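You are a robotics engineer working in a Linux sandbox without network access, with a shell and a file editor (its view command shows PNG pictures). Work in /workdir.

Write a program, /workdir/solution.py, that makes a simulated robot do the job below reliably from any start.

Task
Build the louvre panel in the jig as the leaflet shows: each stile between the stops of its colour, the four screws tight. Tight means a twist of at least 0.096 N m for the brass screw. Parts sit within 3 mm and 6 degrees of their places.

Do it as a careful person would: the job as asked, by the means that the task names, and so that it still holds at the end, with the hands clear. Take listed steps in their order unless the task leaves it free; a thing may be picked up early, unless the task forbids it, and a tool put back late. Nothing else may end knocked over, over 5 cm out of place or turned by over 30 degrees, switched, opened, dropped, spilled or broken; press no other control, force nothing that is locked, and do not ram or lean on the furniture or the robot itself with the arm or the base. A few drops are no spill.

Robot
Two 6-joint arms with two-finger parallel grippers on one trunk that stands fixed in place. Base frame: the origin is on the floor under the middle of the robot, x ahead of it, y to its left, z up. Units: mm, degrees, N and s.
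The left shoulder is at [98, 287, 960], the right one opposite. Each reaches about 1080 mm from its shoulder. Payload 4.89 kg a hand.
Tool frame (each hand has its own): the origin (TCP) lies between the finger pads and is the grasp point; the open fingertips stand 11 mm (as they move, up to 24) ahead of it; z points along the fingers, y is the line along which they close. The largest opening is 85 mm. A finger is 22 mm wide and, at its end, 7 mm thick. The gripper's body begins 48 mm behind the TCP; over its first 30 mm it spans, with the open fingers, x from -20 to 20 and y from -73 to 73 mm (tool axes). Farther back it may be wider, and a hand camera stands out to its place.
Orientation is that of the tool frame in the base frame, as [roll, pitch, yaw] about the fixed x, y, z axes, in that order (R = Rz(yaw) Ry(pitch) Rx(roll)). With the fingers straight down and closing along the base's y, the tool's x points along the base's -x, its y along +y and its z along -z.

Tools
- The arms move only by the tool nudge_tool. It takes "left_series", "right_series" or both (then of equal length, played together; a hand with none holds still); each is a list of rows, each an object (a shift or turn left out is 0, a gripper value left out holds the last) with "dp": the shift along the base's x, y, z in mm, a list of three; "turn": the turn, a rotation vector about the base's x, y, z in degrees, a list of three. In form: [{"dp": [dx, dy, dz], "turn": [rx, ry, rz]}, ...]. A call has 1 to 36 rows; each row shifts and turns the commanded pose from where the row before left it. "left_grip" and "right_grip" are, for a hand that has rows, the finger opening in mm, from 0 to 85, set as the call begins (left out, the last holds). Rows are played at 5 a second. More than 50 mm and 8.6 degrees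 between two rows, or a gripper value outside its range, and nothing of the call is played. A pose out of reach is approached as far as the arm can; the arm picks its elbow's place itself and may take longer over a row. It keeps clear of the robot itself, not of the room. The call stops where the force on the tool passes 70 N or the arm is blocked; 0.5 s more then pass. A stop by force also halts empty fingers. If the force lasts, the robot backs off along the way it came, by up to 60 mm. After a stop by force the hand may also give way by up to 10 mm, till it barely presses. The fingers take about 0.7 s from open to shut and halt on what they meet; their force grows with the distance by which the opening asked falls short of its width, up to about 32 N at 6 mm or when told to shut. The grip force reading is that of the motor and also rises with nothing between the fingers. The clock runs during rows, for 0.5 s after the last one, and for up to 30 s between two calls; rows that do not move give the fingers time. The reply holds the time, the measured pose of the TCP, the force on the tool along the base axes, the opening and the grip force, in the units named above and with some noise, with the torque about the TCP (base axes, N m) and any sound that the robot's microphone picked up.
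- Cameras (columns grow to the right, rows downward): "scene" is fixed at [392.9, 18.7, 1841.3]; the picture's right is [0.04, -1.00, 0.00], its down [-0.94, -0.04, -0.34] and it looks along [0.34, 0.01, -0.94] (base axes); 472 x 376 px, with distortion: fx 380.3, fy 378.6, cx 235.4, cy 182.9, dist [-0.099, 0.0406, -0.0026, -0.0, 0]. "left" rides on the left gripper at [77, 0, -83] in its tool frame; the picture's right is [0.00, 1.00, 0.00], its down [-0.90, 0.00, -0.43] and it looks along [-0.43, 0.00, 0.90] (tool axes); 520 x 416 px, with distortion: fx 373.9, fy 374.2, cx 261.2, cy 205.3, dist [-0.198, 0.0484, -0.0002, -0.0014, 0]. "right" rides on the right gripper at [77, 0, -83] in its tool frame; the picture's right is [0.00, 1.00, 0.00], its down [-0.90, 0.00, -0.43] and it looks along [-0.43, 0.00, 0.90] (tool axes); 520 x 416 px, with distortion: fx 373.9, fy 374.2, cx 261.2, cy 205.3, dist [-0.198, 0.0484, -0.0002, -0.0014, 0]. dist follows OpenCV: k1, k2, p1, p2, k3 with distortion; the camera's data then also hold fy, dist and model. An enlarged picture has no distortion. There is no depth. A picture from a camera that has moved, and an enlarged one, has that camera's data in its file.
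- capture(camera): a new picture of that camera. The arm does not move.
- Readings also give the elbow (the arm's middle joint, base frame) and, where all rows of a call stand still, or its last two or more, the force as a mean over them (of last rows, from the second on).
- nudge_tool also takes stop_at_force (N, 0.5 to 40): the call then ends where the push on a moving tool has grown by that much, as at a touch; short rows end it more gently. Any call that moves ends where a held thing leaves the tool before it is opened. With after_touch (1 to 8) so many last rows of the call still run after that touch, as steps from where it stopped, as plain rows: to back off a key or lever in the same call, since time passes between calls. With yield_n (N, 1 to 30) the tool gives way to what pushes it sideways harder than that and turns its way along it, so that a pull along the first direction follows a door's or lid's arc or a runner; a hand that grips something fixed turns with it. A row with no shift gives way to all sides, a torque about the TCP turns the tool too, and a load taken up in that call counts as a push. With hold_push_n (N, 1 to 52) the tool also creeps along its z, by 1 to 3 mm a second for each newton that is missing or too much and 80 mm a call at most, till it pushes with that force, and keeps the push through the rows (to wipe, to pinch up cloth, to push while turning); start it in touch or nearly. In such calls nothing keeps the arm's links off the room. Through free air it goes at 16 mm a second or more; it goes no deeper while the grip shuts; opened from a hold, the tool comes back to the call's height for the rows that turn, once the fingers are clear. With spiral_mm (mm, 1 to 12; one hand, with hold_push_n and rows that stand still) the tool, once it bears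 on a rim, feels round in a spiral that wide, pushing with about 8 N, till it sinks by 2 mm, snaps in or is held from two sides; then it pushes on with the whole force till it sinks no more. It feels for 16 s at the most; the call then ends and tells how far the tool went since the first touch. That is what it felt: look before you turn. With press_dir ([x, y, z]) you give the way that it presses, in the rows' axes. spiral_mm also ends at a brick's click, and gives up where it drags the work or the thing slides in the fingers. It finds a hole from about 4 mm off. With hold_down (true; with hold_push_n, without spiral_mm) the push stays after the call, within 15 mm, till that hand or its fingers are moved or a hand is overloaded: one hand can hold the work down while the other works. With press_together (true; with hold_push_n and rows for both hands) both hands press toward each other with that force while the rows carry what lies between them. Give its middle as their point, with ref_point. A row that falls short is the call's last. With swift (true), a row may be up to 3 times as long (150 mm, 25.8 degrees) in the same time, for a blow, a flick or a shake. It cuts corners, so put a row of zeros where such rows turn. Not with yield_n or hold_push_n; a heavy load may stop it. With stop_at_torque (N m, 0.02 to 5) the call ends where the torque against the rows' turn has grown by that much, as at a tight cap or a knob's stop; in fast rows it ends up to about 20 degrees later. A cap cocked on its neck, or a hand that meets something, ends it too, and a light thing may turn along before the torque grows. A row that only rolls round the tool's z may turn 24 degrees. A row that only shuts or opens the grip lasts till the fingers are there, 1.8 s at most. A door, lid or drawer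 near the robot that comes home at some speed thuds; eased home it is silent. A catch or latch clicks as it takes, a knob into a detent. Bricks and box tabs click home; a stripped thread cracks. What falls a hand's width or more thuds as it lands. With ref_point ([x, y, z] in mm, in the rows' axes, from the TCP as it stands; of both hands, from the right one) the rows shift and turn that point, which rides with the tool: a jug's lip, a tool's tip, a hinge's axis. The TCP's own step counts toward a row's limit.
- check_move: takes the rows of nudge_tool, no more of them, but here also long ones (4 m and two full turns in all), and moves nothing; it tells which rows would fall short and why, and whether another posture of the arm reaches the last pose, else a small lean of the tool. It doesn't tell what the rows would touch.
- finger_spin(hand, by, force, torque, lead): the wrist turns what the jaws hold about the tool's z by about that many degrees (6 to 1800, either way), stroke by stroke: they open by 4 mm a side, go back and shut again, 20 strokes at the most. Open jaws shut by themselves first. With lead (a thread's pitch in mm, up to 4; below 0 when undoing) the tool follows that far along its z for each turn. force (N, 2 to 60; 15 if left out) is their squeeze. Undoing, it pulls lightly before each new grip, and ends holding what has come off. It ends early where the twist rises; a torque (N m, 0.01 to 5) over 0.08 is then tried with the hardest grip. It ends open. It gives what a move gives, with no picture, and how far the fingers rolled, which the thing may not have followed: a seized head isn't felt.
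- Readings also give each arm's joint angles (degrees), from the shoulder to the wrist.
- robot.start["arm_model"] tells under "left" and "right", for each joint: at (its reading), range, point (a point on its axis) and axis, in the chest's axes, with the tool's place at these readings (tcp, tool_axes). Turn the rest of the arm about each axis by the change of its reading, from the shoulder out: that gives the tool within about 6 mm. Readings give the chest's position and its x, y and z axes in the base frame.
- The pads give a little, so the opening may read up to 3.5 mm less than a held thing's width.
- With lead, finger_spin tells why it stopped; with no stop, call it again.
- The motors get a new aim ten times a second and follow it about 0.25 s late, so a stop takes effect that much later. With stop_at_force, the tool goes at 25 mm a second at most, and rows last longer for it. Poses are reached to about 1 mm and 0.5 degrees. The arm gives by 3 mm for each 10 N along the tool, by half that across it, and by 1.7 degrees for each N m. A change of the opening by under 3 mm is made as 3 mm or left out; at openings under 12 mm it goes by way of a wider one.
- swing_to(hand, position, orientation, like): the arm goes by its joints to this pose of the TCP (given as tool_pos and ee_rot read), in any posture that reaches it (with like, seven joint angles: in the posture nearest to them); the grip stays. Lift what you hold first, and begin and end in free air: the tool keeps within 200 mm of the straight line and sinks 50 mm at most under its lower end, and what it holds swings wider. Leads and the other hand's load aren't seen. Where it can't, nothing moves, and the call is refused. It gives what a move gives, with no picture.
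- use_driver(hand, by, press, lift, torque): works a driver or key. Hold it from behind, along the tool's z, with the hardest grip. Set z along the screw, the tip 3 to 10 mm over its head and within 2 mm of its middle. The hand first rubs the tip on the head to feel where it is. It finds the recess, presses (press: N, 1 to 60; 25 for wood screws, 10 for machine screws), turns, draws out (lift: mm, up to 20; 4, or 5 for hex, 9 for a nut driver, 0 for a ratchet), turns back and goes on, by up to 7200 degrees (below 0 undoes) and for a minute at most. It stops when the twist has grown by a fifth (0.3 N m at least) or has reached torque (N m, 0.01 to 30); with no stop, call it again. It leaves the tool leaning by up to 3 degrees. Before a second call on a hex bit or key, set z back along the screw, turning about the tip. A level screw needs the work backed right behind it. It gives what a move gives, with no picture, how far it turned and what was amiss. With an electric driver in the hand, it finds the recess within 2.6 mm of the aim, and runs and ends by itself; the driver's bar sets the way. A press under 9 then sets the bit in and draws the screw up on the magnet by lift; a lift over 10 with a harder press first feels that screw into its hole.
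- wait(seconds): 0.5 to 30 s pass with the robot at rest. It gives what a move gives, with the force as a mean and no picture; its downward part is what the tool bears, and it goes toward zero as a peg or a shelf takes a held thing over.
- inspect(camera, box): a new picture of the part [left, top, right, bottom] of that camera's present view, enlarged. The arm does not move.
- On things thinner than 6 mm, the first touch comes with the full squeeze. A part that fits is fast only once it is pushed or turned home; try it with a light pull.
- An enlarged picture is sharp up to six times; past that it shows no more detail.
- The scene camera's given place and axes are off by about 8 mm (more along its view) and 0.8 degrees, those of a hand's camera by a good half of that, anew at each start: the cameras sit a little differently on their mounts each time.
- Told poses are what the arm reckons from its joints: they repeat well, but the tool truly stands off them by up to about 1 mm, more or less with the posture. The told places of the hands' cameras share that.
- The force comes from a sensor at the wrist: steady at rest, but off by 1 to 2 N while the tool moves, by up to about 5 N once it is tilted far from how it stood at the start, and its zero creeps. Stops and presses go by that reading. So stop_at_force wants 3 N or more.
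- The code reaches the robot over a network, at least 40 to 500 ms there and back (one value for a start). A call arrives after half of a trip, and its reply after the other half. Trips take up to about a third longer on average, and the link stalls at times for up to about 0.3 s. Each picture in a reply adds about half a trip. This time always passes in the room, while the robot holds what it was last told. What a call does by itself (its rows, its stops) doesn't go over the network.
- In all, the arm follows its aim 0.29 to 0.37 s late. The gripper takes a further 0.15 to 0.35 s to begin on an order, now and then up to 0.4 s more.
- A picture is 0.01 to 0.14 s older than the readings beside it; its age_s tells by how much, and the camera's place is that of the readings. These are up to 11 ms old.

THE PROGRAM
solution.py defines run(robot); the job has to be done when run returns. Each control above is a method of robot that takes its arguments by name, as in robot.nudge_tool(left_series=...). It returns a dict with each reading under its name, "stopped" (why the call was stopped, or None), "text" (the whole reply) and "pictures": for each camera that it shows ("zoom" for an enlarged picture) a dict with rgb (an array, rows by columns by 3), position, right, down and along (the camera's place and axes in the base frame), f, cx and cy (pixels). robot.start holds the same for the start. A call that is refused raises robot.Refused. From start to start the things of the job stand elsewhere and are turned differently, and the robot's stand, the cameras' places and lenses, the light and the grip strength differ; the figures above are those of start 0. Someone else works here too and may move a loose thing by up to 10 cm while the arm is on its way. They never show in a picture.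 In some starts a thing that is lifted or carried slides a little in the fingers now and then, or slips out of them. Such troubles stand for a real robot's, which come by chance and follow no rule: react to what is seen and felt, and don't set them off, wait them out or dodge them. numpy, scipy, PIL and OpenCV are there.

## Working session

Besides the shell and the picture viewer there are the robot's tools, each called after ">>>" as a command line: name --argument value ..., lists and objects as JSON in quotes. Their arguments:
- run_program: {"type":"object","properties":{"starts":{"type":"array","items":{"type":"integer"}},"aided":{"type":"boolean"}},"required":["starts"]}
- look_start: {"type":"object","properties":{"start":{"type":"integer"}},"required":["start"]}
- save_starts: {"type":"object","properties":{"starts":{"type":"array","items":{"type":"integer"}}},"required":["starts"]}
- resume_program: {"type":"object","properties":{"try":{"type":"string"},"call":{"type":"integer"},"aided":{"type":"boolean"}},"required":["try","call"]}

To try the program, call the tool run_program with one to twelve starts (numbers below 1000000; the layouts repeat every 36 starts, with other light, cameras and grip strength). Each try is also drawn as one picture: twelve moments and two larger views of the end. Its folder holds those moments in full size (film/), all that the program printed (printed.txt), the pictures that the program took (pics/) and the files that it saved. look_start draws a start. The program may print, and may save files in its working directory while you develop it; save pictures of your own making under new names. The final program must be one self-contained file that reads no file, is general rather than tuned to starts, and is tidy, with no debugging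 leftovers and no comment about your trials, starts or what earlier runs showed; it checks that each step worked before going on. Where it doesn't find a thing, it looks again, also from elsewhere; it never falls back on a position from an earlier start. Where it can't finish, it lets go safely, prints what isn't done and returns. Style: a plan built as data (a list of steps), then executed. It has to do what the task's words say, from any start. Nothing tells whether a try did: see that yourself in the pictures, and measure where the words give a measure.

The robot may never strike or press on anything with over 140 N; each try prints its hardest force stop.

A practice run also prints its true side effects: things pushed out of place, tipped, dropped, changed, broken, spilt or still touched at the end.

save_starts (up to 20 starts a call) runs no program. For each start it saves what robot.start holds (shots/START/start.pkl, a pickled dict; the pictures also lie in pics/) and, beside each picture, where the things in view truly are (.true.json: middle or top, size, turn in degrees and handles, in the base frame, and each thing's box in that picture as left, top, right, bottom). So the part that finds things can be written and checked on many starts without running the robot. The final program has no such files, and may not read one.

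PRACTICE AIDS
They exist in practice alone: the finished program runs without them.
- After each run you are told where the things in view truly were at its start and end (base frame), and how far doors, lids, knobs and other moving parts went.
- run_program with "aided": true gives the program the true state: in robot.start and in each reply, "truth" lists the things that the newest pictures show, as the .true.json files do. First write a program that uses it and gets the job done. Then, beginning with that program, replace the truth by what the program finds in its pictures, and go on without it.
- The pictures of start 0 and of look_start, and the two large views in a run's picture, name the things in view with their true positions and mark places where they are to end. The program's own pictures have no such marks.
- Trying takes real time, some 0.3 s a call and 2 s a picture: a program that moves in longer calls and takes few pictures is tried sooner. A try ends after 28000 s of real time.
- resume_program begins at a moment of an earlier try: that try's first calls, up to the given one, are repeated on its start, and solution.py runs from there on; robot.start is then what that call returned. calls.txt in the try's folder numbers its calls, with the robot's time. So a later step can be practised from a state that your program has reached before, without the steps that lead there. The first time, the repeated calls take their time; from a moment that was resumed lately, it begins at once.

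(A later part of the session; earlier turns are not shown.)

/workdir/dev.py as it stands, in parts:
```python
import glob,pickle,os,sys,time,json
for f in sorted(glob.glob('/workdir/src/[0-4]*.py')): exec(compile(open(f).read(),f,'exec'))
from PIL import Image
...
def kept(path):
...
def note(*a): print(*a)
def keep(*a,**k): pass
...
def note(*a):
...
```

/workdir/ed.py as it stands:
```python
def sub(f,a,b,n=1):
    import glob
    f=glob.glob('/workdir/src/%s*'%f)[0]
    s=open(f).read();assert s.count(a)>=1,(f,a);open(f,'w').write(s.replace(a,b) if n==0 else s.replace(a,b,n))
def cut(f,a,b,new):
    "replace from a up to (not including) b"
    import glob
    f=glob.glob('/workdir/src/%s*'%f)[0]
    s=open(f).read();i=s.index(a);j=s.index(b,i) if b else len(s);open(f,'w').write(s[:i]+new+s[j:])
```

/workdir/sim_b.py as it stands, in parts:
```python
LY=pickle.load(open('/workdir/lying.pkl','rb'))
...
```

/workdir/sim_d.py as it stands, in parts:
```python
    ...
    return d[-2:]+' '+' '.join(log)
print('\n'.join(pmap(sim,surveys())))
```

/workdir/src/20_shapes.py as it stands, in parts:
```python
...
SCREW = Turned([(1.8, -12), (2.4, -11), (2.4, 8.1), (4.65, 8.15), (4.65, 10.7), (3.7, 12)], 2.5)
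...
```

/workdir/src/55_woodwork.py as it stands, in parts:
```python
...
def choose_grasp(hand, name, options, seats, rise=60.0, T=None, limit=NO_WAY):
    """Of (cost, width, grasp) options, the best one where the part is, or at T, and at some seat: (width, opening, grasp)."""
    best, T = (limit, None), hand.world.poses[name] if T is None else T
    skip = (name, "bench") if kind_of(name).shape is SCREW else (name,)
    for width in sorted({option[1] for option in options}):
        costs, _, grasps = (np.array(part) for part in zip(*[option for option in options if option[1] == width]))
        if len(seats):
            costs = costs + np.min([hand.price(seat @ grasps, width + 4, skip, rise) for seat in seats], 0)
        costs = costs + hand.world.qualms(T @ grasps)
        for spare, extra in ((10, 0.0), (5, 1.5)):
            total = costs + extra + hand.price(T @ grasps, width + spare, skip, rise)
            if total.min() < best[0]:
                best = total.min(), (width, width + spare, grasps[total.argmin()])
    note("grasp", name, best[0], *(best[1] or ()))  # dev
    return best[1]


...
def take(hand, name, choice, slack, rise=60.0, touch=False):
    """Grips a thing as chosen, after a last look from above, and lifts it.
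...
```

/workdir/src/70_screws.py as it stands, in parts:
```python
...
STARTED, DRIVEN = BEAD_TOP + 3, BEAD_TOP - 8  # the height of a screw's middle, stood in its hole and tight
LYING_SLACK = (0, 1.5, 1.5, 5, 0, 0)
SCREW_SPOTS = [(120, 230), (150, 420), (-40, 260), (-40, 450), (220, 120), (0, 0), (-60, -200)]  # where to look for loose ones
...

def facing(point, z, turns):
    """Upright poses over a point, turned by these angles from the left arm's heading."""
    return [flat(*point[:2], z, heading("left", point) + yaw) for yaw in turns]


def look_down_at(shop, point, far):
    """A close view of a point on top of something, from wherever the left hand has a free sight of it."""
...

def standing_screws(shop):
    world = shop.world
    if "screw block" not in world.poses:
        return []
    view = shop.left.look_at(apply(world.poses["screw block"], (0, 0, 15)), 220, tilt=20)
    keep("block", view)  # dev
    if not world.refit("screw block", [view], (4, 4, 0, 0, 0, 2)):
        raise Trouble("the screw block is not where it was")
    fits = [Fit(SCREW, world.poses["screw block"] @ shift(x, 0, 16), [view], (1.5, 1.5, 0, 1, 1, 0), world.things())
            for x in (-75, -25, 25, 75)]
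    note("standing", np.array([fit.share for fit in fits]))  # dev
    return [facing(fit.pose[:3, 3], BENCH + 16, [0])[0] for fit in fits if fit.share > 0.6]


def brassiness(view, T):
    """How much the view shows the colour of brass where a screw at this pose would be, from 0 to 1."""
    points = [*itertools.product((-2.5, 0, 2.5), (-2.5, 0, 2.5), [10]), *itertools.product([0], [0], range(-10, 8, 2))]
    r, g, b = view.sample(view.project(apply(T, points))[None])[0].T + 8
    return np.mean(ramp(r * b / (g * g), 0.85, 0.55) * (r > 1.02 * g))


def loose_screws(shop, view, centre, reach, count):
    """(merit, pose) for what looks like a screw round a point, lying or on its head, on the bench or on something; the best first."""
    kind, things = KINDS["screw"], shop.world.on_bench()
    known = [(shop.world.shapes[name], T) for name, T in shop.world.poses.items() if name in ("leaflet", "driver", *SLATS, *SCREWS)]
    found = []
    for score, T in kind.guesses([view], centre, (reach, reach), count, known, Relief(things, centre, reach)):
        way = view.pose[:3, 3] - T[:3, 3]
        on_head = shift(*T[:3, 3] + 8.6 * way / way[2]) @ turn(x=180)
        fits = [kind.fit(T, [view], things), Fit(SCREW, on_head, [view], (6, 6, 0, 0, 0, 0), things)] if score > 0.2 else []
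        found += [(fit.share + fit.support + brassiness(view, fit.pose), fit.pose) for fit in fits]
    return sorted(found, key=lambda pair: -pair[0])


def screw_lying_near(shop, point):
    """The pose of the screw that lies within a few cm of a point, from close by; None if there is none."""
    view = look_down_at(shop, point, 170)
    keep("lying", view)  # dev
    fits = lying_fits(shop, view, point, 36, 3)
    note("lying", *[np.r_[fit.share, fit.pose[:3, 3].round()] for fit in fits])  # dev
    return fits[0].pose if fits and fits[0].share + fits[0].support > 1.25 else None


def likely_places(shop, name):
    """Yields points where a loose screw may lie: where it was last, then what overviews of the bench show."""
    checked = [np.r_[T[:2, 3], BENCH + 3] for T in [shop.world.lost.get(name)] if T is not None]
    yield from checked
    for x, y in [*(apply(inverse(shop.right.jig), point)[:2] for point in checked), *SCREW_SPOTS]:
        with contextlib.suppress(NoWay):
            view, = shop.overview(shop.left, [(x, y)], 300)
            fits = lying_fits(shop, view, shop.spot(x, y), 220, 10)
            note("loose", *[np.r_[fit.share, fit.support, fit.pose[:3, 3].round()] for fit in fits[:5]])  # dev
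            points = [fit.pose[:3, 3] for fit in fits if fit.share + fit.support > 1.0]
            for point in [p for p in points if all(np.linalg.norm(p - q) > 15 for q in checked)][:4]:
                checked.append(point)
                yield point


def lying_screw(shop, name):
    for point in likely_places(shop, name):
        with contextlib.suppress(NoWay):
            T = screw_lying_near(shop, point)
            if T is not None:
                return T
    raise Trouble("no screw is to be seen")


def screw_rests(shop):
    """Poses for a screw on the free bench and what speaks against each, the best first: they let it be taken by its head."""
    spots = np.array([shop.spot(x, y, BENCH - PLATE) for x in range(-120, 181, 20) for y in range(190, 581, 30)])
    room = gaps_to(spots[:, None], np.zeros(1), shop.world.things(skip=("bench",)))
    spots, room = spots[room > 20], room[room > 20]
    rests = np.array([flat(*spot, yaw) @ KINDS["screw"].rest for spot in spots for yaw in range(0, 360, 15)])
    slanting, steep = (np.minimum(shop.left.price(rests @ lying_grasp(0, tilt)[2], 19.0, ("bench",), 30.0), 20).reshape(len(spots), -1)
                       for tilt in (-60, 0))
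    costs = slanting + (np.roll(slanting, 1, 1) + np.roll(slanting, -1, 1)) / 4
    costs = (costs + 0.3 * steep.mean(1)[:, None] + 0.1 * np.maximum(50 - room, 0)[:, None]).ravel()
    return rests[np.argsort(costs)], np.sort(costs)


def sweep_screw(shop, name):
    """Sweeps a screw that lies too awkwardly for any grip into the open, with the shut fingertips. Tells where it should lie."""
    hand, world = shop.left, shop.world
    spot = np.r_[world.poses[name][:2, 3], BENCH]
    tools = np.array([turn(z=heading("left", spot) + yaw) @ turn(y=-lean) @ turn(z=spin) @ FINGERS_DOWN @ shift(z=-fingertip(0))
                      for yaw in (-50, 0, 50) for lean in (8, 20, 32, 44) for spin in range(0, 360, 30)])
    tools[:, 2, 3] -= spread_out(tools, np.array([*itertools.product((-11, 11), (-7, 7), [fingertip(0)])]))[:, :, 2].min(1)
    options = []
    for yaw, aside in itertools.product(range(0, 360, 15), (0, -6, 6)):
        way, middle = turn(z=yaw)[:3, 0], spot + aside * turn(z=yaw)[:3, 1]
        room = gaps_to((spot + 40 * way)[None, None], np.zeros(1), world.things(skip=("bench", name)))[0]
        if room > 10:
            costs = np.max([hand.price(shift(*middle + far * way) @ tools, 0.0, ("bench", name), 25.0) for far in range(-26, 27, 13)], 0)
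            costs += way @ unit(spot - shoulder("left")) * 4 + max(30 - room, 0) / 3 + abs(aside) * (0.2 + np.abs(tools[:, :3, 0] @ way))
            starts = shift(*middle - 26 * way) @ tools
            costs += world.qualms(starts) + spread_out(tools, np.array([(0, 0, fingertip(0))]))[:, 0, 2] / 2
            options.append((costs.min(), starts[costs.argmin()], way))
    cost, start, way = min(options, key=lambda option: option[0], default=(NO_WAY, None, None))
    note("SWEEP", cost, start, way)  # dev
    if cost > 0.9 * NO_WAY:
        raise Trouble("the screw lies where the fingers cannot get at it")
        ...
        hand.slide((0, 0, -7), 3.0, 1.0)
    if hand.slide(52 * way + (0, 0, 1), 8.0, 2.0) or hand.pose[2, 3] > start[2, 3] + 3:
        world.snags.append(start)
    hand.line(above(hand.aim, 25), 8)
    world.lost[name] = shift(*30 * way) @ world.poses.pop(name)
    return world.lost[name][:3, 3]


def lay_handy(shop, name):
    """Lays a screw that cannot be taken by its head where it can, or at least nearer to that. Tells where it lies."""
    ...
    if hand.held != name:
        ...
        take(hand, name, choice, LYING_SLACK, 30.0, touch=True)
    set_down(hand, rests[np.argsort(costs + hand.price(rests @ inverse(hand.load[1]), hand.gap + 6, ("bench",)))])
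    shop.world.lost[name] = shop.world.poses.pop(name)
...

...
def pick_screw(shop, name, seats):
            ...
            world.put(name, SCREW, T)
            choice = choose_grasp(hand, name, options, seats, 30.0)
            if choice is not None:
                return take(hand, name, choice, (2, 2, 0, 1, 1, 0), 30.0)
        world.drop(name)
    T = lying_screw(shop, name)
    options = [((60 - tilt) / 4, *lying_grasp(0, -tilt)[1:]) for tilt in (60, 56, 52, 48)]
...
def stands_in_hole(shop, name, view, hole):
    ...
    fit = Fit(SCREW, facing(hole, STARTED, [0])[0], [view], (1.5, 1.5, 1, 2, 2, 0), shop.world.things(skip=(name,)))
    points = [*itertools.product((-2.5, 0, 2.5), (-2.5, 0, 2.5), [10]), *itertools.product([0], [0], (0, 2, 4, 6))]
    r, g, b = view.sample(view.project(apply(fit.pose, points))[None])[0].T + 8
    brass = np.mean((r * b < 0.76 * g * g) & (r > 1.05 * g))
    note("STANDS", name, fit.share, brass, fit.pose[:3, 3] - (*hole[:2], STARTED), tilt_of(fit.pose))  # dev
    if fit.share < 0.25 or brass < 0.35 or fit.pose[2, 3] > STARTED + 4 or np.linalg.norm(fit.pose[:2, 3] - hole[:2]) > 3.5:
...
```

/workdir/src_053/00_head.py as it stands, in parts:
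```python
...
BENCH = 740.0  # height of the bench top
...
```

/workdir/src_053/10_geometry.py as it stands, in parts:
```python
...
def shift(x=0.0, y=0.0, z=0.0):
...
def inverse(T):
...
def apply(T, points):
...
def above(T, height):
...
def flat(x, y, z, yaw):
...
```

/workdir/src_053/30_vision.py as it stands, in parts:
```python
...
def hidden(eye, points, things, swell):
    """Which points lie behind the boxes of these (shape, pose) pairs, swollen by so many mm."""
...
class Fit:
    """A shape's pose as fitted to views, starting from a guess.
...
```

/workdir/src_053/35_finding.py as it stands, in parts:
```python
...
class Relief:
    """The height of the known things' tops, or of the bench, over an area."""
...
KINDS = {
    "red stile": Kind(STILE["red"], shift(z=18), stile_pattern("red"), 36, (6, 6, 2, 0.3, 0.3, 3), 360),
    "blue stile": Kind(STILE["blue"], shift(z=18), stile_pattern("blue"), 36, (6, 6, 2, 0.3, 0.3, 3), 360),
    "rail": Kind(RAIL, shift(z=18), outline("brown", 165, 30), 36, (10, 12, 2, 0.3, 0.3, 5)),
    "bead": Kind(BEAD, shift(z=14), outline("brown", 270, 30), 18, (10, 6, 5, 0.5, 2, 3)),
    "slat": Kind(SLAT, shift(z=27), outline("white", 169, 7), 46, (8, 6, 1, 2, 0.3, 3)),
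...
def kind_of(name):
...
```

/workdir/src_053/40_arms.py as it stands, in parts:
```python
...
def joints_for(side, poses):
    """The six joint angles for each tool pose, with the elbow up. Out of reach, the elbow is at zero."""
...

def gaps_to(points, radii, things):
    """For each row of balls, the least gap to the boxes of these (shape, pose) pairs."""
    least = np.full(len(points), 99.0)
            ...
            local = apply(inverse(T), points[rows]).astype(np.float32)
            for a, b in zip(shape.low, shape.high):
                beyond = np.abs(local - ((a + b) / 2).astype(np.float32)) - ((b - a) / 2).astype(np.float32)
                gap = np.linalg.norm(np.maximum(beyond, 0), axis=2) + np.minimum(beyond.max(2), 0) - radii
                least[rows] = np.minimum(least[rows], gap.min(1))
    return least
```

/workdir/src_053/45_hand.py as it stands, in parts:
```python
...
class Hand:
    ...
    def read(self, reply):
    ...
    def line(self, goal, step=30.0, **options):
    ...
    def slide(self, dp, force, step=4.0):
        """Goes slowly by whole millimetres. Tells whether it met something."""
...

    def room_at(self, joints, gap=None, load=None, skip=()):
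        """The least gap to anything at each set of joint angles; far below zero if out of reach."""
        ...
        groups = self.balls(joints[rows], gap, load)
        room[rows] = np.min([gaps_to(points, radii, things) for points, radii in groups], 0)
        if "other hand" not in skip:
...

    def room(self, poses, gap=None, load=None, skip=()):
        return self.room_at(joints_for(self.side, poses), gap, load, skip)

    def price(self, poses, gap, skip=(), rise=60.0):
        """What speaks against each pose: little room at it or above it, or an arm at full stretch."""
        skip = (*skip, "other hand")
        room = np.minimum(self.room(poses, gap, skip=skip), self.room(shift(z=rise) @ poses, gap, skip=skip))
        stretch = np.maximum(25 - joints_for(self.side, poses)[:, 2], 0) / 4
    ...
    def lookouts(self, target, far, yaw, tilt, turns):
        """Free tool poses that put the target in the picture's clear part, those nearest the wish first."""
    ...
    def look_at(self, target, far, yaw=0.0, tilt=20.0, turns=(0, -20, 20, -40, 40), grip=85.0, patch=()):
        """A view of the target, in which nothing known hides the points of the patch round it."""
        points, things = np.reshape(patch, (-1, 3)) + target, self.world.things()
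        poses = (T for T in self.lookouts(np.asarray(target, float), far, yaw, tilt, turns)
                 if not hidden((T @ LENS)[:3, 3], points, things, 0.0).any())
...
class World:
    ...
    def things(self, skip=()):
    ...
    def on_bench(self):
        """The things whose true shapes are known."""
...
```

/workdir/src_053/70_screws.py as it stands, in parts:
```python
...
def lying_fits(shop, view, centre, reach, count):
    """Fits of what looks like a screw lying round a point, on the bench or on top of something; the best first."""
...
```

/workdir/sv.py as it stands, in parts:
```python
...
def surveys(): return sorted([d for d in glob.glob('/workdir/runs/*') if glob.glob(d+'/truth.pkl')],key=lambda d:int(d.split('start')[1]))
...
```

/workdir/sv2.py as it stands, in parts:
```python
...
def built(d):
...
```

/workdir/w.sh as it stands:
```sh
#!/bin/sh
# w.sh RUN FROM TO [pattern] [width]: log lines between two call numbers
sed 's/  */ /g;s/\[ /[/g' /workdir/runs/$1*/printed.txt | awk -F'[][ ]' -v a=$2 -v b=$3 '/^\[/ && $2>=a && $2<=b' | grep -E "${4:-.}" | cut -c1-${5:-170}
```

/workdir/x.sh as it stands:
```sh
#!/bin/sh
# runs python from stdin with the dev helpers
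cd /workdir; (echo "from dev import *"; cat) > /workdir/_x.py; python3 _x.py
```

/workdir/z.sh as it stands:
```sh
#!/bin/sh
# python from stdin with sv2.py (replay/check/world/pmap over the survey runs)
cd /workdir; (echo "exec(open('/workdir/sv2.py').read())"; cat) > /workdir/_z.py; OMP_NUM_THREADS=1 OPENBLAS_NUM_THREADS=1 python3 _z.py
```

```bash
cd /workdir && sed -i 's#src/\[0-4\]\*.py#src/[0-8]*.py#' dev.py; ./x.sh < tst_screws.py 2>&1 | tail -12
```

```text
loose 109 time 1.0
 true lying/head 151:859 1.0/1.4 151:816 1.3/1.7 151:761 1.1/1.8 151:963 1.9/1.1 151:920 1.4/1.9 151:905 1.2/2.0 128:690 2.0/0.9 151:871 1.5/2.1 124:891 2.2/0.8 151:620 2.2/1.0 151:764 0.9/2.2 151:770 2.1/2.2 149:832 2.2/0.7 140:745 2.2/0.8
 head wins 151:761 1.1/1.8 151:764 0.9/2.2 151:770 2.1/2.2 151:785 2.7/2.8 151:807 1.9/2.4 151:813 2.2/2.5 151:816 1.3/1.7 151:819 2.4/2.6 151:822 2.8/2.8 151:853 2.2/2.4 151:859 1.0/1.4 151:862 2.2/2.5 151:865 2.6/2.6 151:871 1.5/2.1 151:905 1.2/2.0 151:917 1.9/2.4 151:920 1.4/1.9 151:957 0.9/2.7 151:960 1.1/2.6 151:963 1.9/1.1 151:966 2.7/2.7 159:798 2.7/2.9
 false 109:763 2.9(926, 235, 743, 0) 149:773 2.8(849, 382, 743, 0) 109:1123 2.8(940, 79, 743, 0) 141:701 2.8(927, 94, 743, 0) 151:620 2.6(866, 173, 767, 1) 140:745 2.5(876, 263, 743, 0) 153:740 2.1(591, 189, 743, 0) 153:902 2.0(879, -487, 743, 0) 153:813 2.0(863, -238, 797, 0) 153:801 2.0(671, 156, 751, 0) 125:614 2.0(925, 394, 743, 0) 153:764 1.9(518, -411, 744, 0) 111:645 1.9(800, 378, 752, 1) 153:859 1.8(887, -441, 743, 0)
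lying 105 time 0.2
 true lying/head 151:856 0.0/1.6 151:911 0.8/2.2 151:810 0.9/2.4 151:730 2.5/0.8 151:773 0.8/2.5 109:775 2.6/0.8 129:739 2.7/1.7 141:723 2.7/1.2 154:648 2.7/1.6 128:693 2.7/1.5 109:806 2.7/0.9 151:641 2.7/1.1 141:754 2.8/0.7 152:661 2.8/1.1
 head wins 151:773 0.8/2.5 151:810 0.9/2.4 151:856 0.0/1.6 151:911 0.8/2.2 151:969 0.7/2.8
 false 109:1115 2.9(939, 80, 743, 0) 128:693 1.7(1052, 267, 743, 0) 149:794 1.6(852, 377, 744, 0) 149:855 1.3(689, 172, 774, 1) 155:662 1.2(691, 211, 774, 1) 127:711 1.2(897, 357, 743, 0) 141:723 1.2(740, 332, 752, 1) 154:667 1.2(738, 124, 744, 0) 124:894 1.1(865, 214, 744, 0) 141:796 1.1(884, 87, 752, 1) 151:935 1.1(686, -386, 743, 0) 140:768 1.1(859, 435, 743, 0) 125:677 1.1(912, 404, 743, 0) 153:816 1.0(678, -448, 743, 0)
```

```bash
cd /workdir && python3 - <<'E'
from ed import *
sub('40','''def gaps_to(points, radii, things):
    """For each row of balls, the least gap to the boxes of these (shape, pose) pairs."""''','''def gaps_to(points, radii, things, floor=0.0):
    """For each row of balls, the least gap to those boxes of these (shape, pose) pairs that rise above a floor."""''')
sub('40','''            for a, b in zip(shape.low, shape.high):
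                beyond = np.abs(local - ((a + b) / 2).astype(np.float32)) - ((b - a) / 2).astype(np.float32)
                gap = np.linalg.norm(np.maximum(beyond, 0), axis=2) + np.minimum(beyond.max(2), 0) - radii
                least[rows] = np.minimum(least[rows], gap.min(1))
''','''            for middle, half in zip(np.float32(shape.high + shape.low) / 2, np.float32(shape.high - shape.low) / 2):
                if T[2] @ (*middle, 1) + np.abs(T[2, :3]) @ half > floor:
                    beyond = np.abs(local - middle) - half
                    gap = np.linalg.norm(np.maximum(beyond, 0), axis=2) + np.minimum(beyond.max(2), 0) - radii
                    least[rows] = np.minimum(least[rows], gap.min(1))
''')
sub('45','def room_at(self, joints, gap=None, load=None, skip=()):','def room_at(self, joints, gap=None, load=None, skip=(), floor=0.0):')
sub('45','gaps_to(points, radii, things) for','gaps_to(points, radii, things, floor) for')
sub('45','''    def room(self, poses, gap=None, load=None, skip=()):
        return self.room_at(joints_for(self.side, poses), gap, load, skip)''','''    def room(self, poses, gap=None, load=None, skip=(), floor=0.0):
        return self.room_at(joints_for(self.side, poses), gap, load, skip, floor)''')
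sub('45','def price(self, poses, gap, skip=(), rise=60.0):','def price(self, poses, gap, skip=(), rise=60.0, floor=0.0):')
sub('45','np.minimum(self.room(poses, gap, skip=skip), self.room(shift(z=rise) @ poses, gap, skip=skip))','np.minimum(*(self.room(shift(z=z) @ poses, gap, None, skip, floor) for z in (0, rise)))')
sub('55','''    skip = (name, "bench") if kind_of(name).shape is SCREW else (name,)
''','''    skip, floor = (name,), T[2, 3] - 2 if kind_of(name).shape is SCREW else 0.0
''')
sub('55','skip, rise) for seat','skip, rise, floor) for seat')
sub('55','width + spare, skip, rise)','width + spare, skip, rise, floor)')
sub('70','shop.world.things(skip=("bench",)))','shop.world.things(), BENCH + 1)')
sub('70','19.0, ("bench",), 30.0), 20)','19.0, (), 30.0, BENCH + 1), 20)')
sub('70','hand.gap + 6, ("bench",)))','hand.gap + 6, floor=BENCH + 1))')
sub('70','''    """Sweeps a screw that lies too awkwardly for any grip into the open, with the shut fingertips. Tells where it should lie."""
    hand, world = shop.left, shop.world
    spot = np.r_[world.poses[name][:2, 3], BENCH]
''','''    """With the shut fingertips, tips a screw off its head, or sweeps one that allows no grip into the open. Tells where to."""
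    hand, world = shop.left, shop.world
    tall = on_its_head(world.poses[name])
    spot = world.poses[name][:3, 3] - (0, 0, 12 if tall else 3.4)
''')
sub('70','world.things(skip=("bench", name)))[0]','world.things(skip=(name,)), spot[2] + 1)[0]')
sub('70','''        if room > 10:
            costs = np.max([hand.price(shift(*middle + far * way) @ tools, 0.0, ("bench", name), 25.0) for far in range(-26, 27, 13)], 0)
''','''        x, y, _ = apply(inverse(hand.jig), spot + 40 * way)
        if room > 10 and x > -150 and (abs(x) > 90 or abs(y) > 120):  # neither off the bench nor in among the slats
            costs = np.max([hand.price(shift(*middle + far * way) @ tools, 0.0, (name,), 25.0, spot[2] + 1)
                            for far in range(-26, 27, 13)], 0)
''')
sub('70','''    if hand.slide(52 * way + (0, 0, 1), 8.0, 2.0) or hand.pose[2, 3] > start[2, 3] + 3:
''','''    if tall:
        hand.line(above(hand.aim, 13), 7)
    if hand.slide((36 if tall else 52) * way + (0, 0, 1), 8.0, 2.0) or hand.pose[2, 3] > start[2, 3] + 3:
''')
sub('70','shift(*30 * way) @','shift(*(15 if tall else 30) * way) @')
sub('70','(6, 6, 0, 0, 0, 0)','(8, 8, 0, 0, 0, 0)')
sub('70','''    found = []
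    for score, T in kind''','''    known += [(SCREW, T) for T in block_seats(shop.world) if shop.block_in_use]
    found = []
    for score, T in kind''')
sub('70','def standing_screws(shop):','''def block_seats(world):
    return [world.poses["screw block"] @ shift(x, 0, 16) for x in (-75, -25, 25, 75) if "screw block" in world.poses]


def standing_screws(shop):''')
sub('70','''    fits = [Fit(SCREW, world.poses["screw block"] @ shift(x, 0, 16), [view], (1.5, 1.5, 0, 1, 1, 0), world.things())
            for x in (-75, -25, 25, 75)]
''','''    fits = [Fit(SCREW, T, [view], (1.5, 1.5, 0, 1, 1, 0), world.things()) for T in block_seats(world)]
''')
cut('70','def screw_lying_near','def likely_places','''

def screw_near(shop, point):
    """The pose of the loose screw within a few cm of a point, from close by; None if there is none."""
    view = look_down_at(shop, point, 170)
    keep("lying", view)  # dev
    found = loose_screws(shop, view, point, 44, 5)
    note("lying", *[np.r_[merit, T[:3, 3].round()] for merit, T in found[:3]])  # dev
    return next((T for merit, T in found if merit > 2.0), None)


''')
cut('70','            fits = lying_fits(shop, view, shop.spot','            for point in [p for','''            found = loose_screws(shop, view, shop.spot(x, y), 220, 16)
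            note("loose", *[np.r_[merit, T[:3, 3].round()] for merit, T in found[:4]])  # dev
''')
cut('70','            for point in [p for','def lying_screw','''            for merit, T in found[:6]:
                if merit > 1.6 and all(np.linalg.norm(T[:3, 3] - point) > 15 for point in checked[len(last):]):
                    checked.append(T[:3, 3])
                    yield T[:3, 3]


''')
cut('70','    checked = [np.r_[T[:2, 3], BENCH + 3]','        with contextlib','''    last, checked = [np.r_[T[:2, 3], BENCH] for T in [shop.world.lost.get(name)] if T is not None], []
    yield from (point + (0, 0, Relief(shop.world.on_bench(), point, 10, 10)(point) - BENCH + 3) for point in last)
    for x, y in [*(apply(inverse(shop.right.jig), point)[:2] for point in last), *SCREW_SPOTS]:
''')
sub('70','checked[len(last):]','checked')
sub('70','def lying_screw(','def find_screw(')
sub('70','T = lying_screw(','T = find_screw(')
sub('70','screw_lying_near','screw_near',0)
sub('70','''        choice = choose_grasp(hand, name, options, seats, 30.0)
        if choice is not None:
            return take(hand, name, choice, LYING_SLACK, 30.0, touch=True)
        T = screw_near(shop, lay_handy(shop, name))
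''','''        choice = None if on_its_head(T) else choose_grasp(hand, name, options, seats, 30.0)
        if choice is not None:
            return take(hand, name, choice, LYING_SLACK, 30.0, touch=True)
        T = screw_near(shop, sweep_screw(shop, name) if on_its_head(T) else lay_handy(shop, name))
''')
sub('70','def facing(','''def on_its_head(T):
    return T[2, 2] < -0.5


def facing(''')
cut('70','    points = [*itertools.product((-2.5, 0, 2.5), (-2.5, 0, 2.5), [10]), *itertools.product([0], [0], (0, 2, 4, 6))]','    note("STANDS"','''    brass = brassiness(view, fit.pose, 0)
''')
sub('70','''def brassiness(view, T):
    """How much the view shows the colour of brass where a screw at this pose would be, from 0 to 1."""''','''def brassiness(view, T, low=-10):
    """How much the view shows the colour of brass where a screw's head, and its shank down to low, would be: from 0 to 1."""''')
sub('70','range(-10, 8, 2)','range(low, 8, 2)')
E
cat sim_b.py; ./x.sh <<'E'
import re
out=[]
for d in sorted(glob.glob('runs/053_*')+glob.glob('runs/048_*')+glob.glob('runs/05[12]_*')):
    cks=sorted(glob.glob(d+'/ck_*.pkl'))
    if not cks: continue
    jig=ck(cks[-1])['hands']['left']['jig']
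    for n,k,share,br,off in re.findall(r'\[(\d+) \d+\] STANDS screw (\d) (\S+) (\S+) \[([^\]]*)',open(d+'/printed.txt').read()):
        f=glob.glob(d+'/v%04d_*'%int(n))
        if not f: continue
        v=kept(f[0]); side,end=list(itertools.product((1,-1),(-1,1)))[int(k)-1]
        fit=Fit(SCREW,facing(apply(jig,(95*side,70*end,44)),STARTED,[0])[0],[v],(2,2,1,2,2,0))
        out.append((float(br),round(brassiness(v,fit.pose,0),2),float(share)))
out=np.array(out); print(len(out)); print(out[np.argsort(out[:,1])][:42].T)
E
```

```text
LY=pickle.load(open('/workdir/lying.pkl','rb'))
def sim(d):
    quiet();out=[]
    for T in LY[d[-2:]]:
        shop=built(d);hand=shop.left;W=shop.world;log=[T[:2,3].round().tolist(),round(np.degrees(np.arctan2(T[1,2],T[0,2])))]
        hand.look=lambda:None;W.refit=lambda *a:True;hand.rest=lambda *a:None;hand.force=np.zeros(3)
        def grip(o):
            hand.gap=9 if o==0 else o
        hand.grip=grip
        global note
        note=lambda *a:log.append((round(a[2],1),*a[3:5])) if a[0]=='grasp' and a[2] not in(14,100) else None
        try:
            look_down_at(shop,T[:3,3],170)
            place=apply(hand.jig,(-95,70,44));seats=facing(place,STARTED,range(-45,46,15))
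            options = [((60 - tilt) / 4, *lying_grasp(0, -tilt)[1:]) for tilt in (60, 56, 52, 48)]
            for k in range(5):
                W.put('screw 4',SCREW,T)
                c=choose_grasp(hand,'screw 4',options,seats,30.)
                if c: take(hand,'screw 4',c,0,30.,True);log.append('TAKEN');hand.travel(above(seats[3],21)@inverse(hand.load[1]));break
                p=lay_handy(shop,'screw 4');T=W.lost['screw 4'];look_down_at(shop,p,170)
                log.append((apply(inverse(hand.jig),p)[:2].round().astype(int).tolist(),round(np.degrees(np.arctan2(T[1,2],T[0,2])))))
        except Trouble as t: log.append(str(t))
        out.append(log)
    return d[-2:],out
for r in pmap(sim,[d for d in surveys() if len(LY.get(d[-2:],()))]):
    for o in r[1]: print(r[0],*[str(x).replace('np.float64','') for x in o])
109
[[0.   0.   0.   0.   0.   0.   0.   0.   0.   0.   0.   0.   0.   0.   0.   0.   0.   0.08 0.   0.08 0.92 0.92 0.92 0.92 0.92 1.   0.85 0.92 1.   1.   0.92 1.   1.   1.   1.   1.   1.   1.   1.
  1.   1.   1.  ]
 [0.   0.   0.   0.   0.   0.   0.   0.   0.   0.   0.   0.01 0.01 0.01 0.01 0.03 0.03 0.06 0.09 0.09 0.78 0.79 0.79 0.81 0.82 0.84 0.84 0.84 0.84 0.84 0.85 0.85 0.85 0.86 0.86 0.87 0.87 0.87 0.87
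  0.87 0.87 0.87]
 [0.31 0.05 0.03 0.17 0.29 0.45 0.26 0.29 0.28 0.27 0.17 0.23 0.04 0.16 0.28 0.15 0.24 0.15 0.35 0.19 0.62 1.   0.92 1.   0.86 0.58 0.59 0.89 0.87 0.73 1.   0.68 0.81 0.77 0.6  1.   0.93 0.93 1.
  0.7  0.62 0.95]]
```

```bash
cd /workdir && python3 - <<'E'
s=open('sim_b.py').read()
s=s.replace("for T in LY[d[-2:]]:","for T in drops(d):").replace("log=[T[:2,3].round().tolist(),","log=[apply(inverse(hand.jig),T[:3,3]).round().astype(int).tolist(),")
s=s.replace("def sim(d):","""def drops(d):
    shop=built(d);rng=np.random.default_rng(int(d[-2:])+SEED);G=Relief(shop.world.on_bench(),shop.spot(0,100),300);out=[]
    while len(out)<N:
        x,y=rng.uniform(-140,180),rng.uniform(105,300)
        if rng.random()<.15: x,y=rng.choice([-1,1])*rng.uniform(80,150),rng.uniform(-80,130)
        T=flat(*shop.spot(x,y)[:2],0,rng.uniform(0,360))
        h=G(apply(T,[(a,b,0) for a in(-12,0,12) for b in(-4,4)]))
        if np.ptp(h)<.5: out.append(shift(z=h[0])@T@KINDS['screw'].rest)
    return out
SEED=0;N=2
def sim(d):""").replace("[d for d in surveys() if len(LY.get(d[-2:],()))]","surveys()[::2]")
s=s.replace("if a[0]=='grasp' and a[2] not in(14,100) else None","if a[0]=='grasp' and a[2] not in(14,20,100) else log.append('sweep%.0f'%a[1]) if a[0]=='SWEEP' else None")
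open('sim_f.py','w').write(s)
E
time (./z.sh < sim_f.py 2>&1 | cut -c1-190 | tail -40)
```

```text
36 [-82, 183, -9] 145 ((5.7), 9.0, 19.0) ([60, 370], -75) sweep100 the screw lies where the fingers cannot get at it
36 [78, 205, -9] -45 ((0.4), 9.0, 19.0) ([60, 370], -90) sweep100 the screw lies where the fingers cannot get at it
38 [158, 114, -9] 179 the left hand finds no place to go to
38 [27, 183, -9] 78 ((10.3), 9.0, 14.0) TAKEN
40 [33, 179, -9] 130 ((1.3), 9.0, 19.0) ([-120, 460], -120) sweep100 the screw lies where the fingers cannot get at it
40 [-53, 226, -1] 151 ((0.0), 9.0, 19.0) ([-120, 460], -120) sweep100 the screw lies where the fingers cannot get at it
42 [108, 191, -9] -109 ((3.3), 9.0, 14.0) ([80, 370], -90) sweep100 the screw lies where the fingers cannot get at it
42 [-99, 193, -9] -26 ((5.7), 24.0, 34.0) ([80, 370], -90) sweep100 the screw lies where the fingers cannot get at it
44 [77, 224, -9] 148 ((0.7), 9.0, 19.0) ([-120, 309], -120) sweep100 the screw lies where the fingers cannot get at it
44 [161, 285, -9] 7 ((0.2), 9.0, 19.0) ([-120, 309], -120) sweep100 the screw lies where the fingers cannot get at it
46 [149, 119, -9] -136 ((6.6), 24.0, 34.0) ([-41, 189], 90) sweep100 the screw lies where the fingers cannot get at it
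46 [158, 121, -9] -81 ((5.8), 24.0, 34.0) ([-41, 189], 90) sweep100 the screw lies where the fingers cannot get at it
48 [-16, 221, -1] -110 ((0.9), 9.0, 19.0) ([181, 459], -105) sweep100 the screw lies where the fingers cannot get at it
48 [-28, 235, -1] -94 ((0.4), 9.0, 19.0) ([181, 459], -105) sweep100 the screw lies where the fingers cannot get at it
50 [111, 268, -9] -10 ((3.7), 18.0, 28.0) ([79, 310], -105) sweep100 the screw lies where the fingers cannot get at it
50 [145, 108, -9] 151 ((3.9), 18.0, 28.0) ([59, 340], -90) sweep100 the screw lies where the fingers cannot get at it
52 [58, 217, -9] 2 ((2.0), 9.0, 19.0) ([82, 400], -90) sweep100 the screw lies where the fingers cannot get at it
52 [38, 294, -9] 6 ((2.0), 9.0, 19.0) ([82, 400], -90) sweep100 the screw lies where the fingers cannot get at it
54 [87, 15, 47] -120 ((2.7), 9.0, 19.0) TAKEN
54 [-15, 265, -1] 76 ((0.9), 9.0, 19.0) ([182, 489], -90) sweep100 the screw lies where the fingers cannot get at it
56 [92, 109, 47] -99 ((6.8), 24.0, 34.0) ([58, 401], -90) sweep100 the screw lies where the fingers cannot get at it
56 [33, 152, 3] 129 ((11.2), 9.0, 19.0) TAKEN
58 [-41, 276, -1] 75 ((0.0), 9.0, 19.0) ([-120, 489], -105) sweep100 the screw lies where the fingers cannot get at it
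58 [29, 285, -9] 97 ((15.6), 24.0, 34.0) ([-120, 489], -105) sweep100 the screw lies where the fingers cannot get at it
60 [140, 36, -9] -11 ((12.1), 9.0, 19.0) ([59, 220], -45) sweep100 the screw lies where the fingers cannot get at it
60 [177, 182, -9] -116 ((5.4), 24.0, 34.0) ([-121, 490], -75) sweep100 the screw lies where the fingers cannot get at it
62 [54, 249, -9] 104 ((0.4), 9.0, 19.0) ([179, 458], -105) sweep100 the screw lies where the fingers cannot get at it
62 [63, 269, -9] -140 ((9.3), 9.0, 14.0) TAKEN
64 [-141, -62, -9] -5 ((3.3), 18.0, 28.0) ([-120, 220], -135) sweep100 the screw lies where the fingers cannot get at it
64 [-125, 292, -9] -178 ((1.2), 9.0, 19.0) ([140, 430], -120) sweep100 the screw lies where the fingers cannot get at it
66 [-56, 153, 3] -158 ((17.5), 18.0, 23.0) ([-120, 460], -120) sweep100 the screw lies where the fingers cannot get at it
66 [168, 267, -9] -128 ((16.1), 9.0, 14.0) ([-120, 460], -120) sweep100 the screw lies where the fingers cannot get at it
68 [100, 289, -9] 112 ((0.5), 9.0, 19.0) ([180, 490], -90) sweep100 the screw lies where the fingers cannot get at it
68 [-139, 187, -9] -128 ((1.2), 9.0, 19.0) TAKEN
70 [-19, 246, -1] -13 ((0.0), 9.0, 19.0) ([79, 340], -90) sweep100 the screw lies where the fingers cannot get at it
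70 [96, 194, -9] 1 ((3.5), 24.0, 34.0) ([-121, 280], -120) sweep100 the screw lies where the fingers cannot get at it
real	1m39.331s
user	3m7.614s
sys	0m2.084s
```

```bash
cd /workdir && sed -i "s/T=W.lost\['screw 4'\];/T=W.lost['screw 4'].copy();T[2,3]=Relief(W.on_bench(),p,10)(p)+3.4;/" sim_f.py sim_b.py; sed -i 's/surveys()\[::2\]/surveys()/' sim_f.py; ./z.sh < sim_f.py > /tmp/f.txt 2>&1; grep -c TAKEN /tmp/f.txt; grep -v 'TAKEN$' /tmp/f.txt | cut -c1-190; grep sweep /tmp/f.txt | grep 'TAKEN$' | cut -c1-100;  ./z.sh < sim_b.py > /tmp/b.txt 2>&1;  grep -c TAKEN /tmp/b.txt; grep -v 'TAKEN$' /tmp/b.txt | cut -c1-190
```

```text
68
37 [140, 66, -9] 88 sweep116 the screw lies where the fingers cannot get at it
38 [158, 114, -9] 179 the left hand finds no place to go to
57 [-47, 171, -9] 174 the left hand finds no place to go to
61 [-20, 255, -1] -105 the left hand finds no place to go to
53 [-107, 236, -9] -111 sweep12 ([-107, 206], -111) sweep10 ([-115, 235], -111) ((4.6), 9.0, 14.0) (
33
```

```bash
cd /workdir && sed 's/except Trouble as t: log.append(str(t))/except Trouble as t: import traceback;log.append([f.name for f in traceback.extract_tb(t.__traceback__)]);log.append([(k,(inverse(hand.jig)@W.poses[k])[:2,3].round().tolist()) for k in ("leaflet","comb","screw block")])/; s/pmap(sim,surveys())/pmap(sim,[by(n) for n in(37,38,57,61)])/' sim_f.py | ./z.sh 2>&1 | cut -c1-260; grep -n -A14 "^def built" sv2.py
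```

```text
37 [140, 66, -9] 88 sweep116 ['sim', 'lay_handy', 'sweep_screw'] [('leaflet', [222.0, -85.0]), ('comb', [-43.0, 302.0]), ('screw block', [195.0, 285.0])]
37 [62, 182, -9] -84 ((2.1), 18.0, 28.0) ([-120, 369], -135) ((1.1), 9.0, 19.0) TAKEN
38 [158, 114, -9] 179 ['sim', 'look_down_at', 'look_at', 'travel_to_any'] [('leaflet', [221.0, -99.0]), ('comb', [-53.0, 282.0]), ('screw block', [178.0, 305.0])]
38 [27, 183, -9] 78 ((10.3), 9.0, 14.0) TAKEN
57 [79, 196, -9] 123 ((7.6), 9.0, 14.0) ([-40, 430], -90) ((2.8), 9.0, 19.0) TAKEN
57 [-47, 171, -9] 174 ['sim', 'look_down_at', 'look_at', 'travel_to_any'] [('leaflet', [259.0, -14.0]), ('comb', [-51.0, 294.0]), ('screw block', [102.0, 300.0])]
61 [-20, 255, -1] -105 ['sim', 'look_down_at', 'look_at', 'travel_to_any'] [('leaflet', [246.0, 144.0]), ('comb', [-51.0, 307.0]), ('screw block', [132.0, 328.0])]
61 [-78, 238, -1] -142 ((9.0), 9.0, 19.0) TAKEN
42:def built(d):
43-    "fake shop with the panel built"
44-    shop=world(d);W=shop.world;j=shop.right.jig
45-    for n in SLATS: W.drop(n)
46-    for n,s,T in(('red stile',STILE['red'],flat(-90,0,18,-90)),('blue stile',STILE['blue'],flat(90,0,18,90)),('rail 1',RAIL,flat(0,120,18,0)),('rail 2',RAIL,flat(0,-120,18,0)),('bead 1',BEAD,flat(90,0,40,90)),('bead 2',BEAD,flat(-90,0,40,-90))): W.put(n,s,j@T)
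47-    for n,y in zip(SLATS,range(80,-81,-32)): W.put(n,SLAT,j@shift(0,y,19)@turn(x=45))
48-    shop.seated=set(WOODWORK+SLATS);shop.park(shop.right);shop.park(shop.left)
49-    return shop
50-def quiet():
51-    global note,keep
52-    note=keep=lambda *a,**k:None
53-def by(n): return [d for d in surveys() if d.endswith('start%d'%n)][0]
54-def culprit(hand,G,gap,skip=('bench',)):
55-    q=joints_for(hand.side,G);groups=hand.balls(q,gap,hand.load);best=(99,'','')
56-    for n,T in hand.world.poses.items():
```

```bash
cd /workdir && python3 - <<'E'
from ed import *
sub('45','''        poses = (T for T in self.lookouts(''','''        points = points[~hidden(np.add(target, (0, 0, 1e4)), points, things, 0.0)]
        poses = (T for T in self.lookouts(''')
sub('45','in which nothing known hides the points of the patch round it.','in which nothing known hides those points of the patch round it that show from above.')
E
sed 's/pmap(sim,surveys())/pmap(sim,[by(n) for n in(38,57,61)])/' sim_f.py | ./z.sh 2>&1 | cut -c1-200; cat src/60_slats.py; ./w.sh 053_start156 280 337 . 170
```

```text
38 [158, 114, -9] 179 ((8.7), 24.0, 34.0) ([79, 371], -90) ((1.1), 9.0, 19.0) TAKEN
38 [27, 183, -9] 78 ((10.3), 9.0, 14.0) TAKEN
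57 [79, 196, -9] 123 ((7.6), 9.0, 14.0) ([-40, 430], -90) ((2.8), 9.0, 19.0) TAKEN
57 [-47, 171, -9] 174 sweep115 the screw lies where the fingers cannot get at it
61 [-20, 255, -1] -105 sweep20 ([-20, 285], -105) ((5.6), 24.0, 34.0) ([81, 309], -105) ((1.4), 9.0, 19.0) TAKEN
61 [-78, 238, -1] -142 ((9.0), 9.0, 19.0) TAKEN


# ---------------------------------------------------------------- slats
# The grooves slope so that only the right hand can follow them; the left one fetches the slats for it.

SLAT_SLACK = (6, 0.3, 5, 0.5, 5, 0.5)


def pick_slat(shop, name):
    """Takes a slat near one end: by its faces where it stands on edge, by its edges where it lies flat."""
    hand = shop.left
    T = shop.locate(hand, name, shop.survey_supplies)
    if abs(T[2, 2]) > 0.7:
        options = bar_grasps(SLAT, T, (20, 13), (-52, -44, -60), (30, 24, 38, 12), 30)
    else:
        options = bar_grasps(SLAT, T, (), (-52, -44, -60, -68), range(-24, 41, 8), 8)
    options += [(cost + 1, width, grasp @ turn(z=180)) for cost, width, grasp in options]
    take(hand, name, choose_grasp(hand, name, options, (), 50.0), (1.5, 2, 1, 1, 0.3, 1), 50.0)


def watch_load(hand, far, yaw, tilt):
    """The other hand's view of the slat in this hand, and the slat's pose in it."""
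    guess = hand.pose @ hand.load[1]
    view = hand.other.look_at(guess[:3, 3], far, yaw, tilt, (0, 15, -15, 30, -30), grip=50.0)
    view.blinds.append((gripper_shape(hand.gap), hand.pose))
    fit = fit_slid(hand, hand.pose, [view], SLAT_SLACK)
    keep("watch", view, T=fit.pose)  # dev
    note("watch", fit.share, fit.support, np.r_[difference(np.eye(4), inverse(guess) @ fit.pose)])  # dev
    if fit.share < 0.55:
        raise Trouble(f"the slat has shifted in the {hand.side} hand")
    view.blinds.append((SLAT, fit.pose))
    return view, fit.pose


def meeting(shop):
    """Where over the jig to pass the slat on, and its pose in the left hand for that."""
    left, right = shop.left, shop.right
    helds = [T for T in (left.load[1] @ half for half in HALF_TURNS) if inverse(T)[0, 3] > 0]
    options = [(right.jig @ flat(x, y, 125, yaw) @ turn(x=roll), held)
               for x, y in ((-20, -20), (-50, 20)) for yaw in (90, 70, 110, 180, 0) for roll in range(-45, 46, 15) for held in helds]
    costs = np.arange(len(options)) * 0.02
    for hand, poses in ((left, [T @ inverse(held) for T, held in options]), (right, [T @ FINGERS_DOWN for T, _ in options])):
        poses = np.array(poses)
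        costs += hand.price(poses, 50.0) + 10 * (1 + poses[:, 2, 2]) ** 2
    note("meeting", costs.min(), options[costs.argmin()][0])  # dev
    return options[costs.argmin()]


def hand_over(shop, depth):
    """Passes the slat from the left hand to the right one, which grips it so deep."""
    left, right = shop.left, shop.right
    shop.park(right)
    place, held = meeting(shop)
    left.load = SLAT, held
    left.travel(place @ inverse(held))
    _, slat = watch_load(left, 210, (yaw_of(place) - 25) % 180 - 45, 45)
    left.load = SLAT, inverse(left.pose) @ slat
    grasps = np.array([grasp_pose(7, 19 - depth, offset, 0, 0) for offset in (-20, -26, -32, -38)])
    pass_on(left, 7.0, grasps[np.minimum(right.room(slat @ grasps, 22.0, skip=("other load",)), 5).argmax()])


def slide_down(hand, length, force):
    """Goes along the grooves by whole steps of the arm. Tells whether it met something."""
    steps = int(round(length / np.sqrt(2)))
    marks = [*range(2, abs(steps), 2), abs(steps)]
    return hand.play([moved(hand.aim, np.sign(steps) * k * np.array([0, 1, -1])) for k in marks], stop_at_force=force)


def sight_slat(shop):
    """Brings the slat's pose in the right hand up to date; the left camera sees its face, and so how it has slid.

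    Tells how far across the grooves the right camera sees the panel off its known place."""
    hand = shop.right
    view, seen = watch_load(hand, 230, -90, 45)
    guess = hand.pose @ hand.load[1]
    (x, _, z), (_, pitch, _) = difference(np.eye(4), inverse(guess) @ inverse(panel_offset(shop, view)) @ seen)
    hand.load = SLAT, nudged(hand.load[1], (x, 0, z, 0, pitch, 0))
    across = panel_offset(shop, hand.look())[:3, 3] @ guess[:3, 1]
    note("sight", np.array([x, z, pitch]), across)  # dev
    return across


def enter_slat(shop, place):
    """Slides the slat into its grooves as far as the fingers can follow, and lets go. Tells how far it has yet to go."""
    hand = shop.right

    def short():
        return (inverse(seat) @ hand.pose @ hand.load[1])[2, 3]

    shop.park(shop.left)
    hand.travel(place @ shift(z=66) @ inverse(hand.load[1]))
    for dx, dy in SEARCH:
        seat = place @ shift(y=sight_slat(shop))
        goals = np.array([seat @ shift(dx, 0.9 * dy, z) @ inverse(hand.load[1]) for z in range(12, 55)])
        stop = 12 + np.argmax(np.r_[hand.room(goals[:16], 11.0) > 0.5, True])
        hand.line(goals[-1], 6)
        hand.settle(goals[-1])
        note("slat at", dx, dy, stop, (inverse(seat) @ hand.pose @ hand.load[1]))  # dev
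        slide_down(hand, short() - stop, 4.0)
        left_to_go = short()
        note("slid", left_to_go, hand.force, hand.torque)  # dev
        if left_to_go < 30.5:
            hand.release(11)
            slide_down(hand, -18, 15.0)
            return left_to_go
        slide_down(hand, left_to_go - 54, 15.0)
    raise Trouble("the slat does not enter its grooves")


def push_slat(shop, place, out):
    """Pushes a slat that stands out by so much to the ends of its grooves, with the shut fingertips."""
    hand, push = shop.right, place @ shift(y=4) @ grasp_pose(0, 19, -10, 0, 0)
    hand.travel(push @ shift(z=-out - 8), 0.0)
    slide_down(hand, out + 9, 5.0)
    note("pushed", (inverse(push) @ hand.pose)[:3, 3], hand.force)  # dev
    hand.line(hand.aim @ shift(z=-50), 15)


def slat_in_grooves(shop, name, place):
    """Looks for a slat in the grooves. Tells how far its ends are off their places, or None if there is none."""
    world = shop.world
    shop.park(shop.left)
    view = view_panel(shop, min(apply(inverse(shop.right.jig), place[:3, 3])[1], 0) - 20 * (shop.tries % 3))
    fits = [Fit(SLAT, place @ shift(z=out), [view], (2, 0.5, 5, 1, 2, 0.3), world.things(skip=(name,))) for out in (0, 10, 20, 30)]
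    fit = max(fits, key=lambda fit: fit.share - 0.1 * (fit is not fits[0]))
    note("MISS", name, np.array([fit.share for fit in fits]), miss_of(fit.pose, place, 80).ravel())  # dev
    if fit.share < 0.55 or abs((inverse(place) @ fit.pose)[1, 3]) > 2.5:
        return None
    world.put(name, SLAT, fit.pose)
    return miss_of(fit.pose, place, 80)


def fit_slat(shop, name, y, depth):
    def place():
        return between_stiles(shop, y, 19) @ turn(x=45)

    held = name in (shop.left.held, shop.right.held)
    miss = slat_in_grooves(shop, name, place()) if shop.tries and not held else None
    if miss is not None:
        push_slat(shop, place(), np.linalg.norm(miss, axis=1).max())
    else:
        if not held:
            shop.park(shop.right)
            pick_slat(shop, name)
        if shop.right.held != name:
            hand_over(shop, depth)
        out = enter_slat(shop, place())
        shop.world.lost[name] = place()
        push_slat(shop, place(), out)
    miss = slat_in_grooves(shop, name, place())
    if miss is None or miss[:, 2].max() > 1.8 or np.linalg.norm(miss, axis=1).max() > 3.5:
        raise Trouble("the slat is not home")
    shop.seated.add(name)
[281 500] refit blue stile 0.95 0.94 <[868.4 -49.9 770.4] r[-0. -0. 90.]> [0.19 -0.35 0.37 0.01 -0.03 0.1 ]
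[281 500] refit red stile 0.86 0.74 <[687.7 -49.4 770.3] r[-0. 0. -90.]> [0.18 -0.19 0.3 0.01 0.03 -0.04]
[281 500] MISS slat 2 [1. 0.58 0.33 0.62] [0. 0.33 -0.33 0. 0.56 -0.54]
[282 501] DONE 8 slide in slat 2 tries 0 cpu 19.44
[286 509] refit slat 3 1.00 1.00 <[739. 201.4 766.5] r[-1.7 -0. -0. ]> [0.1 1.34 -0.11 4.36 -0.01 0.06]
[286 509] grasp slat 3 1.51 7.00 17.00 <[-60.2 0. 25.1] r[180. 30. 180.]>
[290 515] refit slat 3 0.65 0.26 <[739.6 200.7 766.4] r[-2. 0. -0.2]> [0.68 -0.67 -0.08 -0.33 0. -0.16]
[291 515] TROUBLE slide in slat 3 the slat 3 does not show where it was None None
[297 525] refit blue stile 0.96 0.95 <[868.6 -50.1 770.5] r[0. -0. 89.9]> [0.16 -0.2 0.47 0.01 0.01 -0.04]
[297 525] refit red stile 0.85 0.75 <[687.9 -49.2 770.5] r[-0. 0. -90.]> [0.21 0.17 0.53 0.02 0.04 0.01]
[297 525] MISS slat 3 [0.28 0.38 0.3 0.31] [-0.13 -7.29 7.23 -0.19 -3.67 3.81]
[307 539] found driver <[795.2 438.4 966.8] r[-0.6 0.2 -179.9]>
[307 539] tool block 0.76 <[753.9 440.5 740. ] r[0. 0. 0.]>
[307 539] found slat 3 <[738.6 201.7 766.5] r[-0.7 -0. -0.1]>
[307 539] found slat 4 <[738.6 296.3 766.9] r[-5.3 -0. -0.1]>
[307 539] found slat 5 <[738.3 170.1 766.5] r[-0. 0. -0.1]>
[307 539] found slat 6 <[738.5 330. 767.1] r[-0.4 -0. -0.1]>
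[307 539] found comb <[738.7 250.2 740. ] r[0. -0. 90.]>
[307 539] found screw block <[873.7 250.1 740. ] r[-0. 0. 89.9]>
[310 547] refit slat 3 1.00 1.00 <[738.6 202. 766.7] r[-0.6 -0. -0.1]> [-0.01 0.27 0.17 0.15 -0. -0.02]
[310 547] grasp slat 3 2.35 7.00 17.00 <[60.2 -0. 25.1] r[180. -30. 180.]>
[314 552] refit slat 3 0.99 0.97 <[739. 201.2 766.5] r[-1.7 -0. -0.2]> [0.44 -0.81 -0.14 -1.08 0. -0.13]
[317 558] gripped 6.80 [-1.14 -1.67 0.1 ] [-0.29 0.6 0.17 0.12 -0.07 -0.07]
[319 561] meeting 0.30 <[757.9 -69.9 877. ] r[0. 0. 90.]>
[324 572] watch 0.98 0.82 [-1.16 -0.15 0.79 -0.53 -0. -0.04]
[326 574] TROUBLE slide in slat 3 no free way for the right hand None None
[329 579] meeting 0.30 <[757.9 -69.9 877. ] r[0. 0. 90.]>
[334 587] watch 0.99 0.99 [0.21 -0.03 -0.27 -0.16 -0.13 0.14]
[336 589] TROUBLE slide in slat 3 no free way for the right hand None None
```

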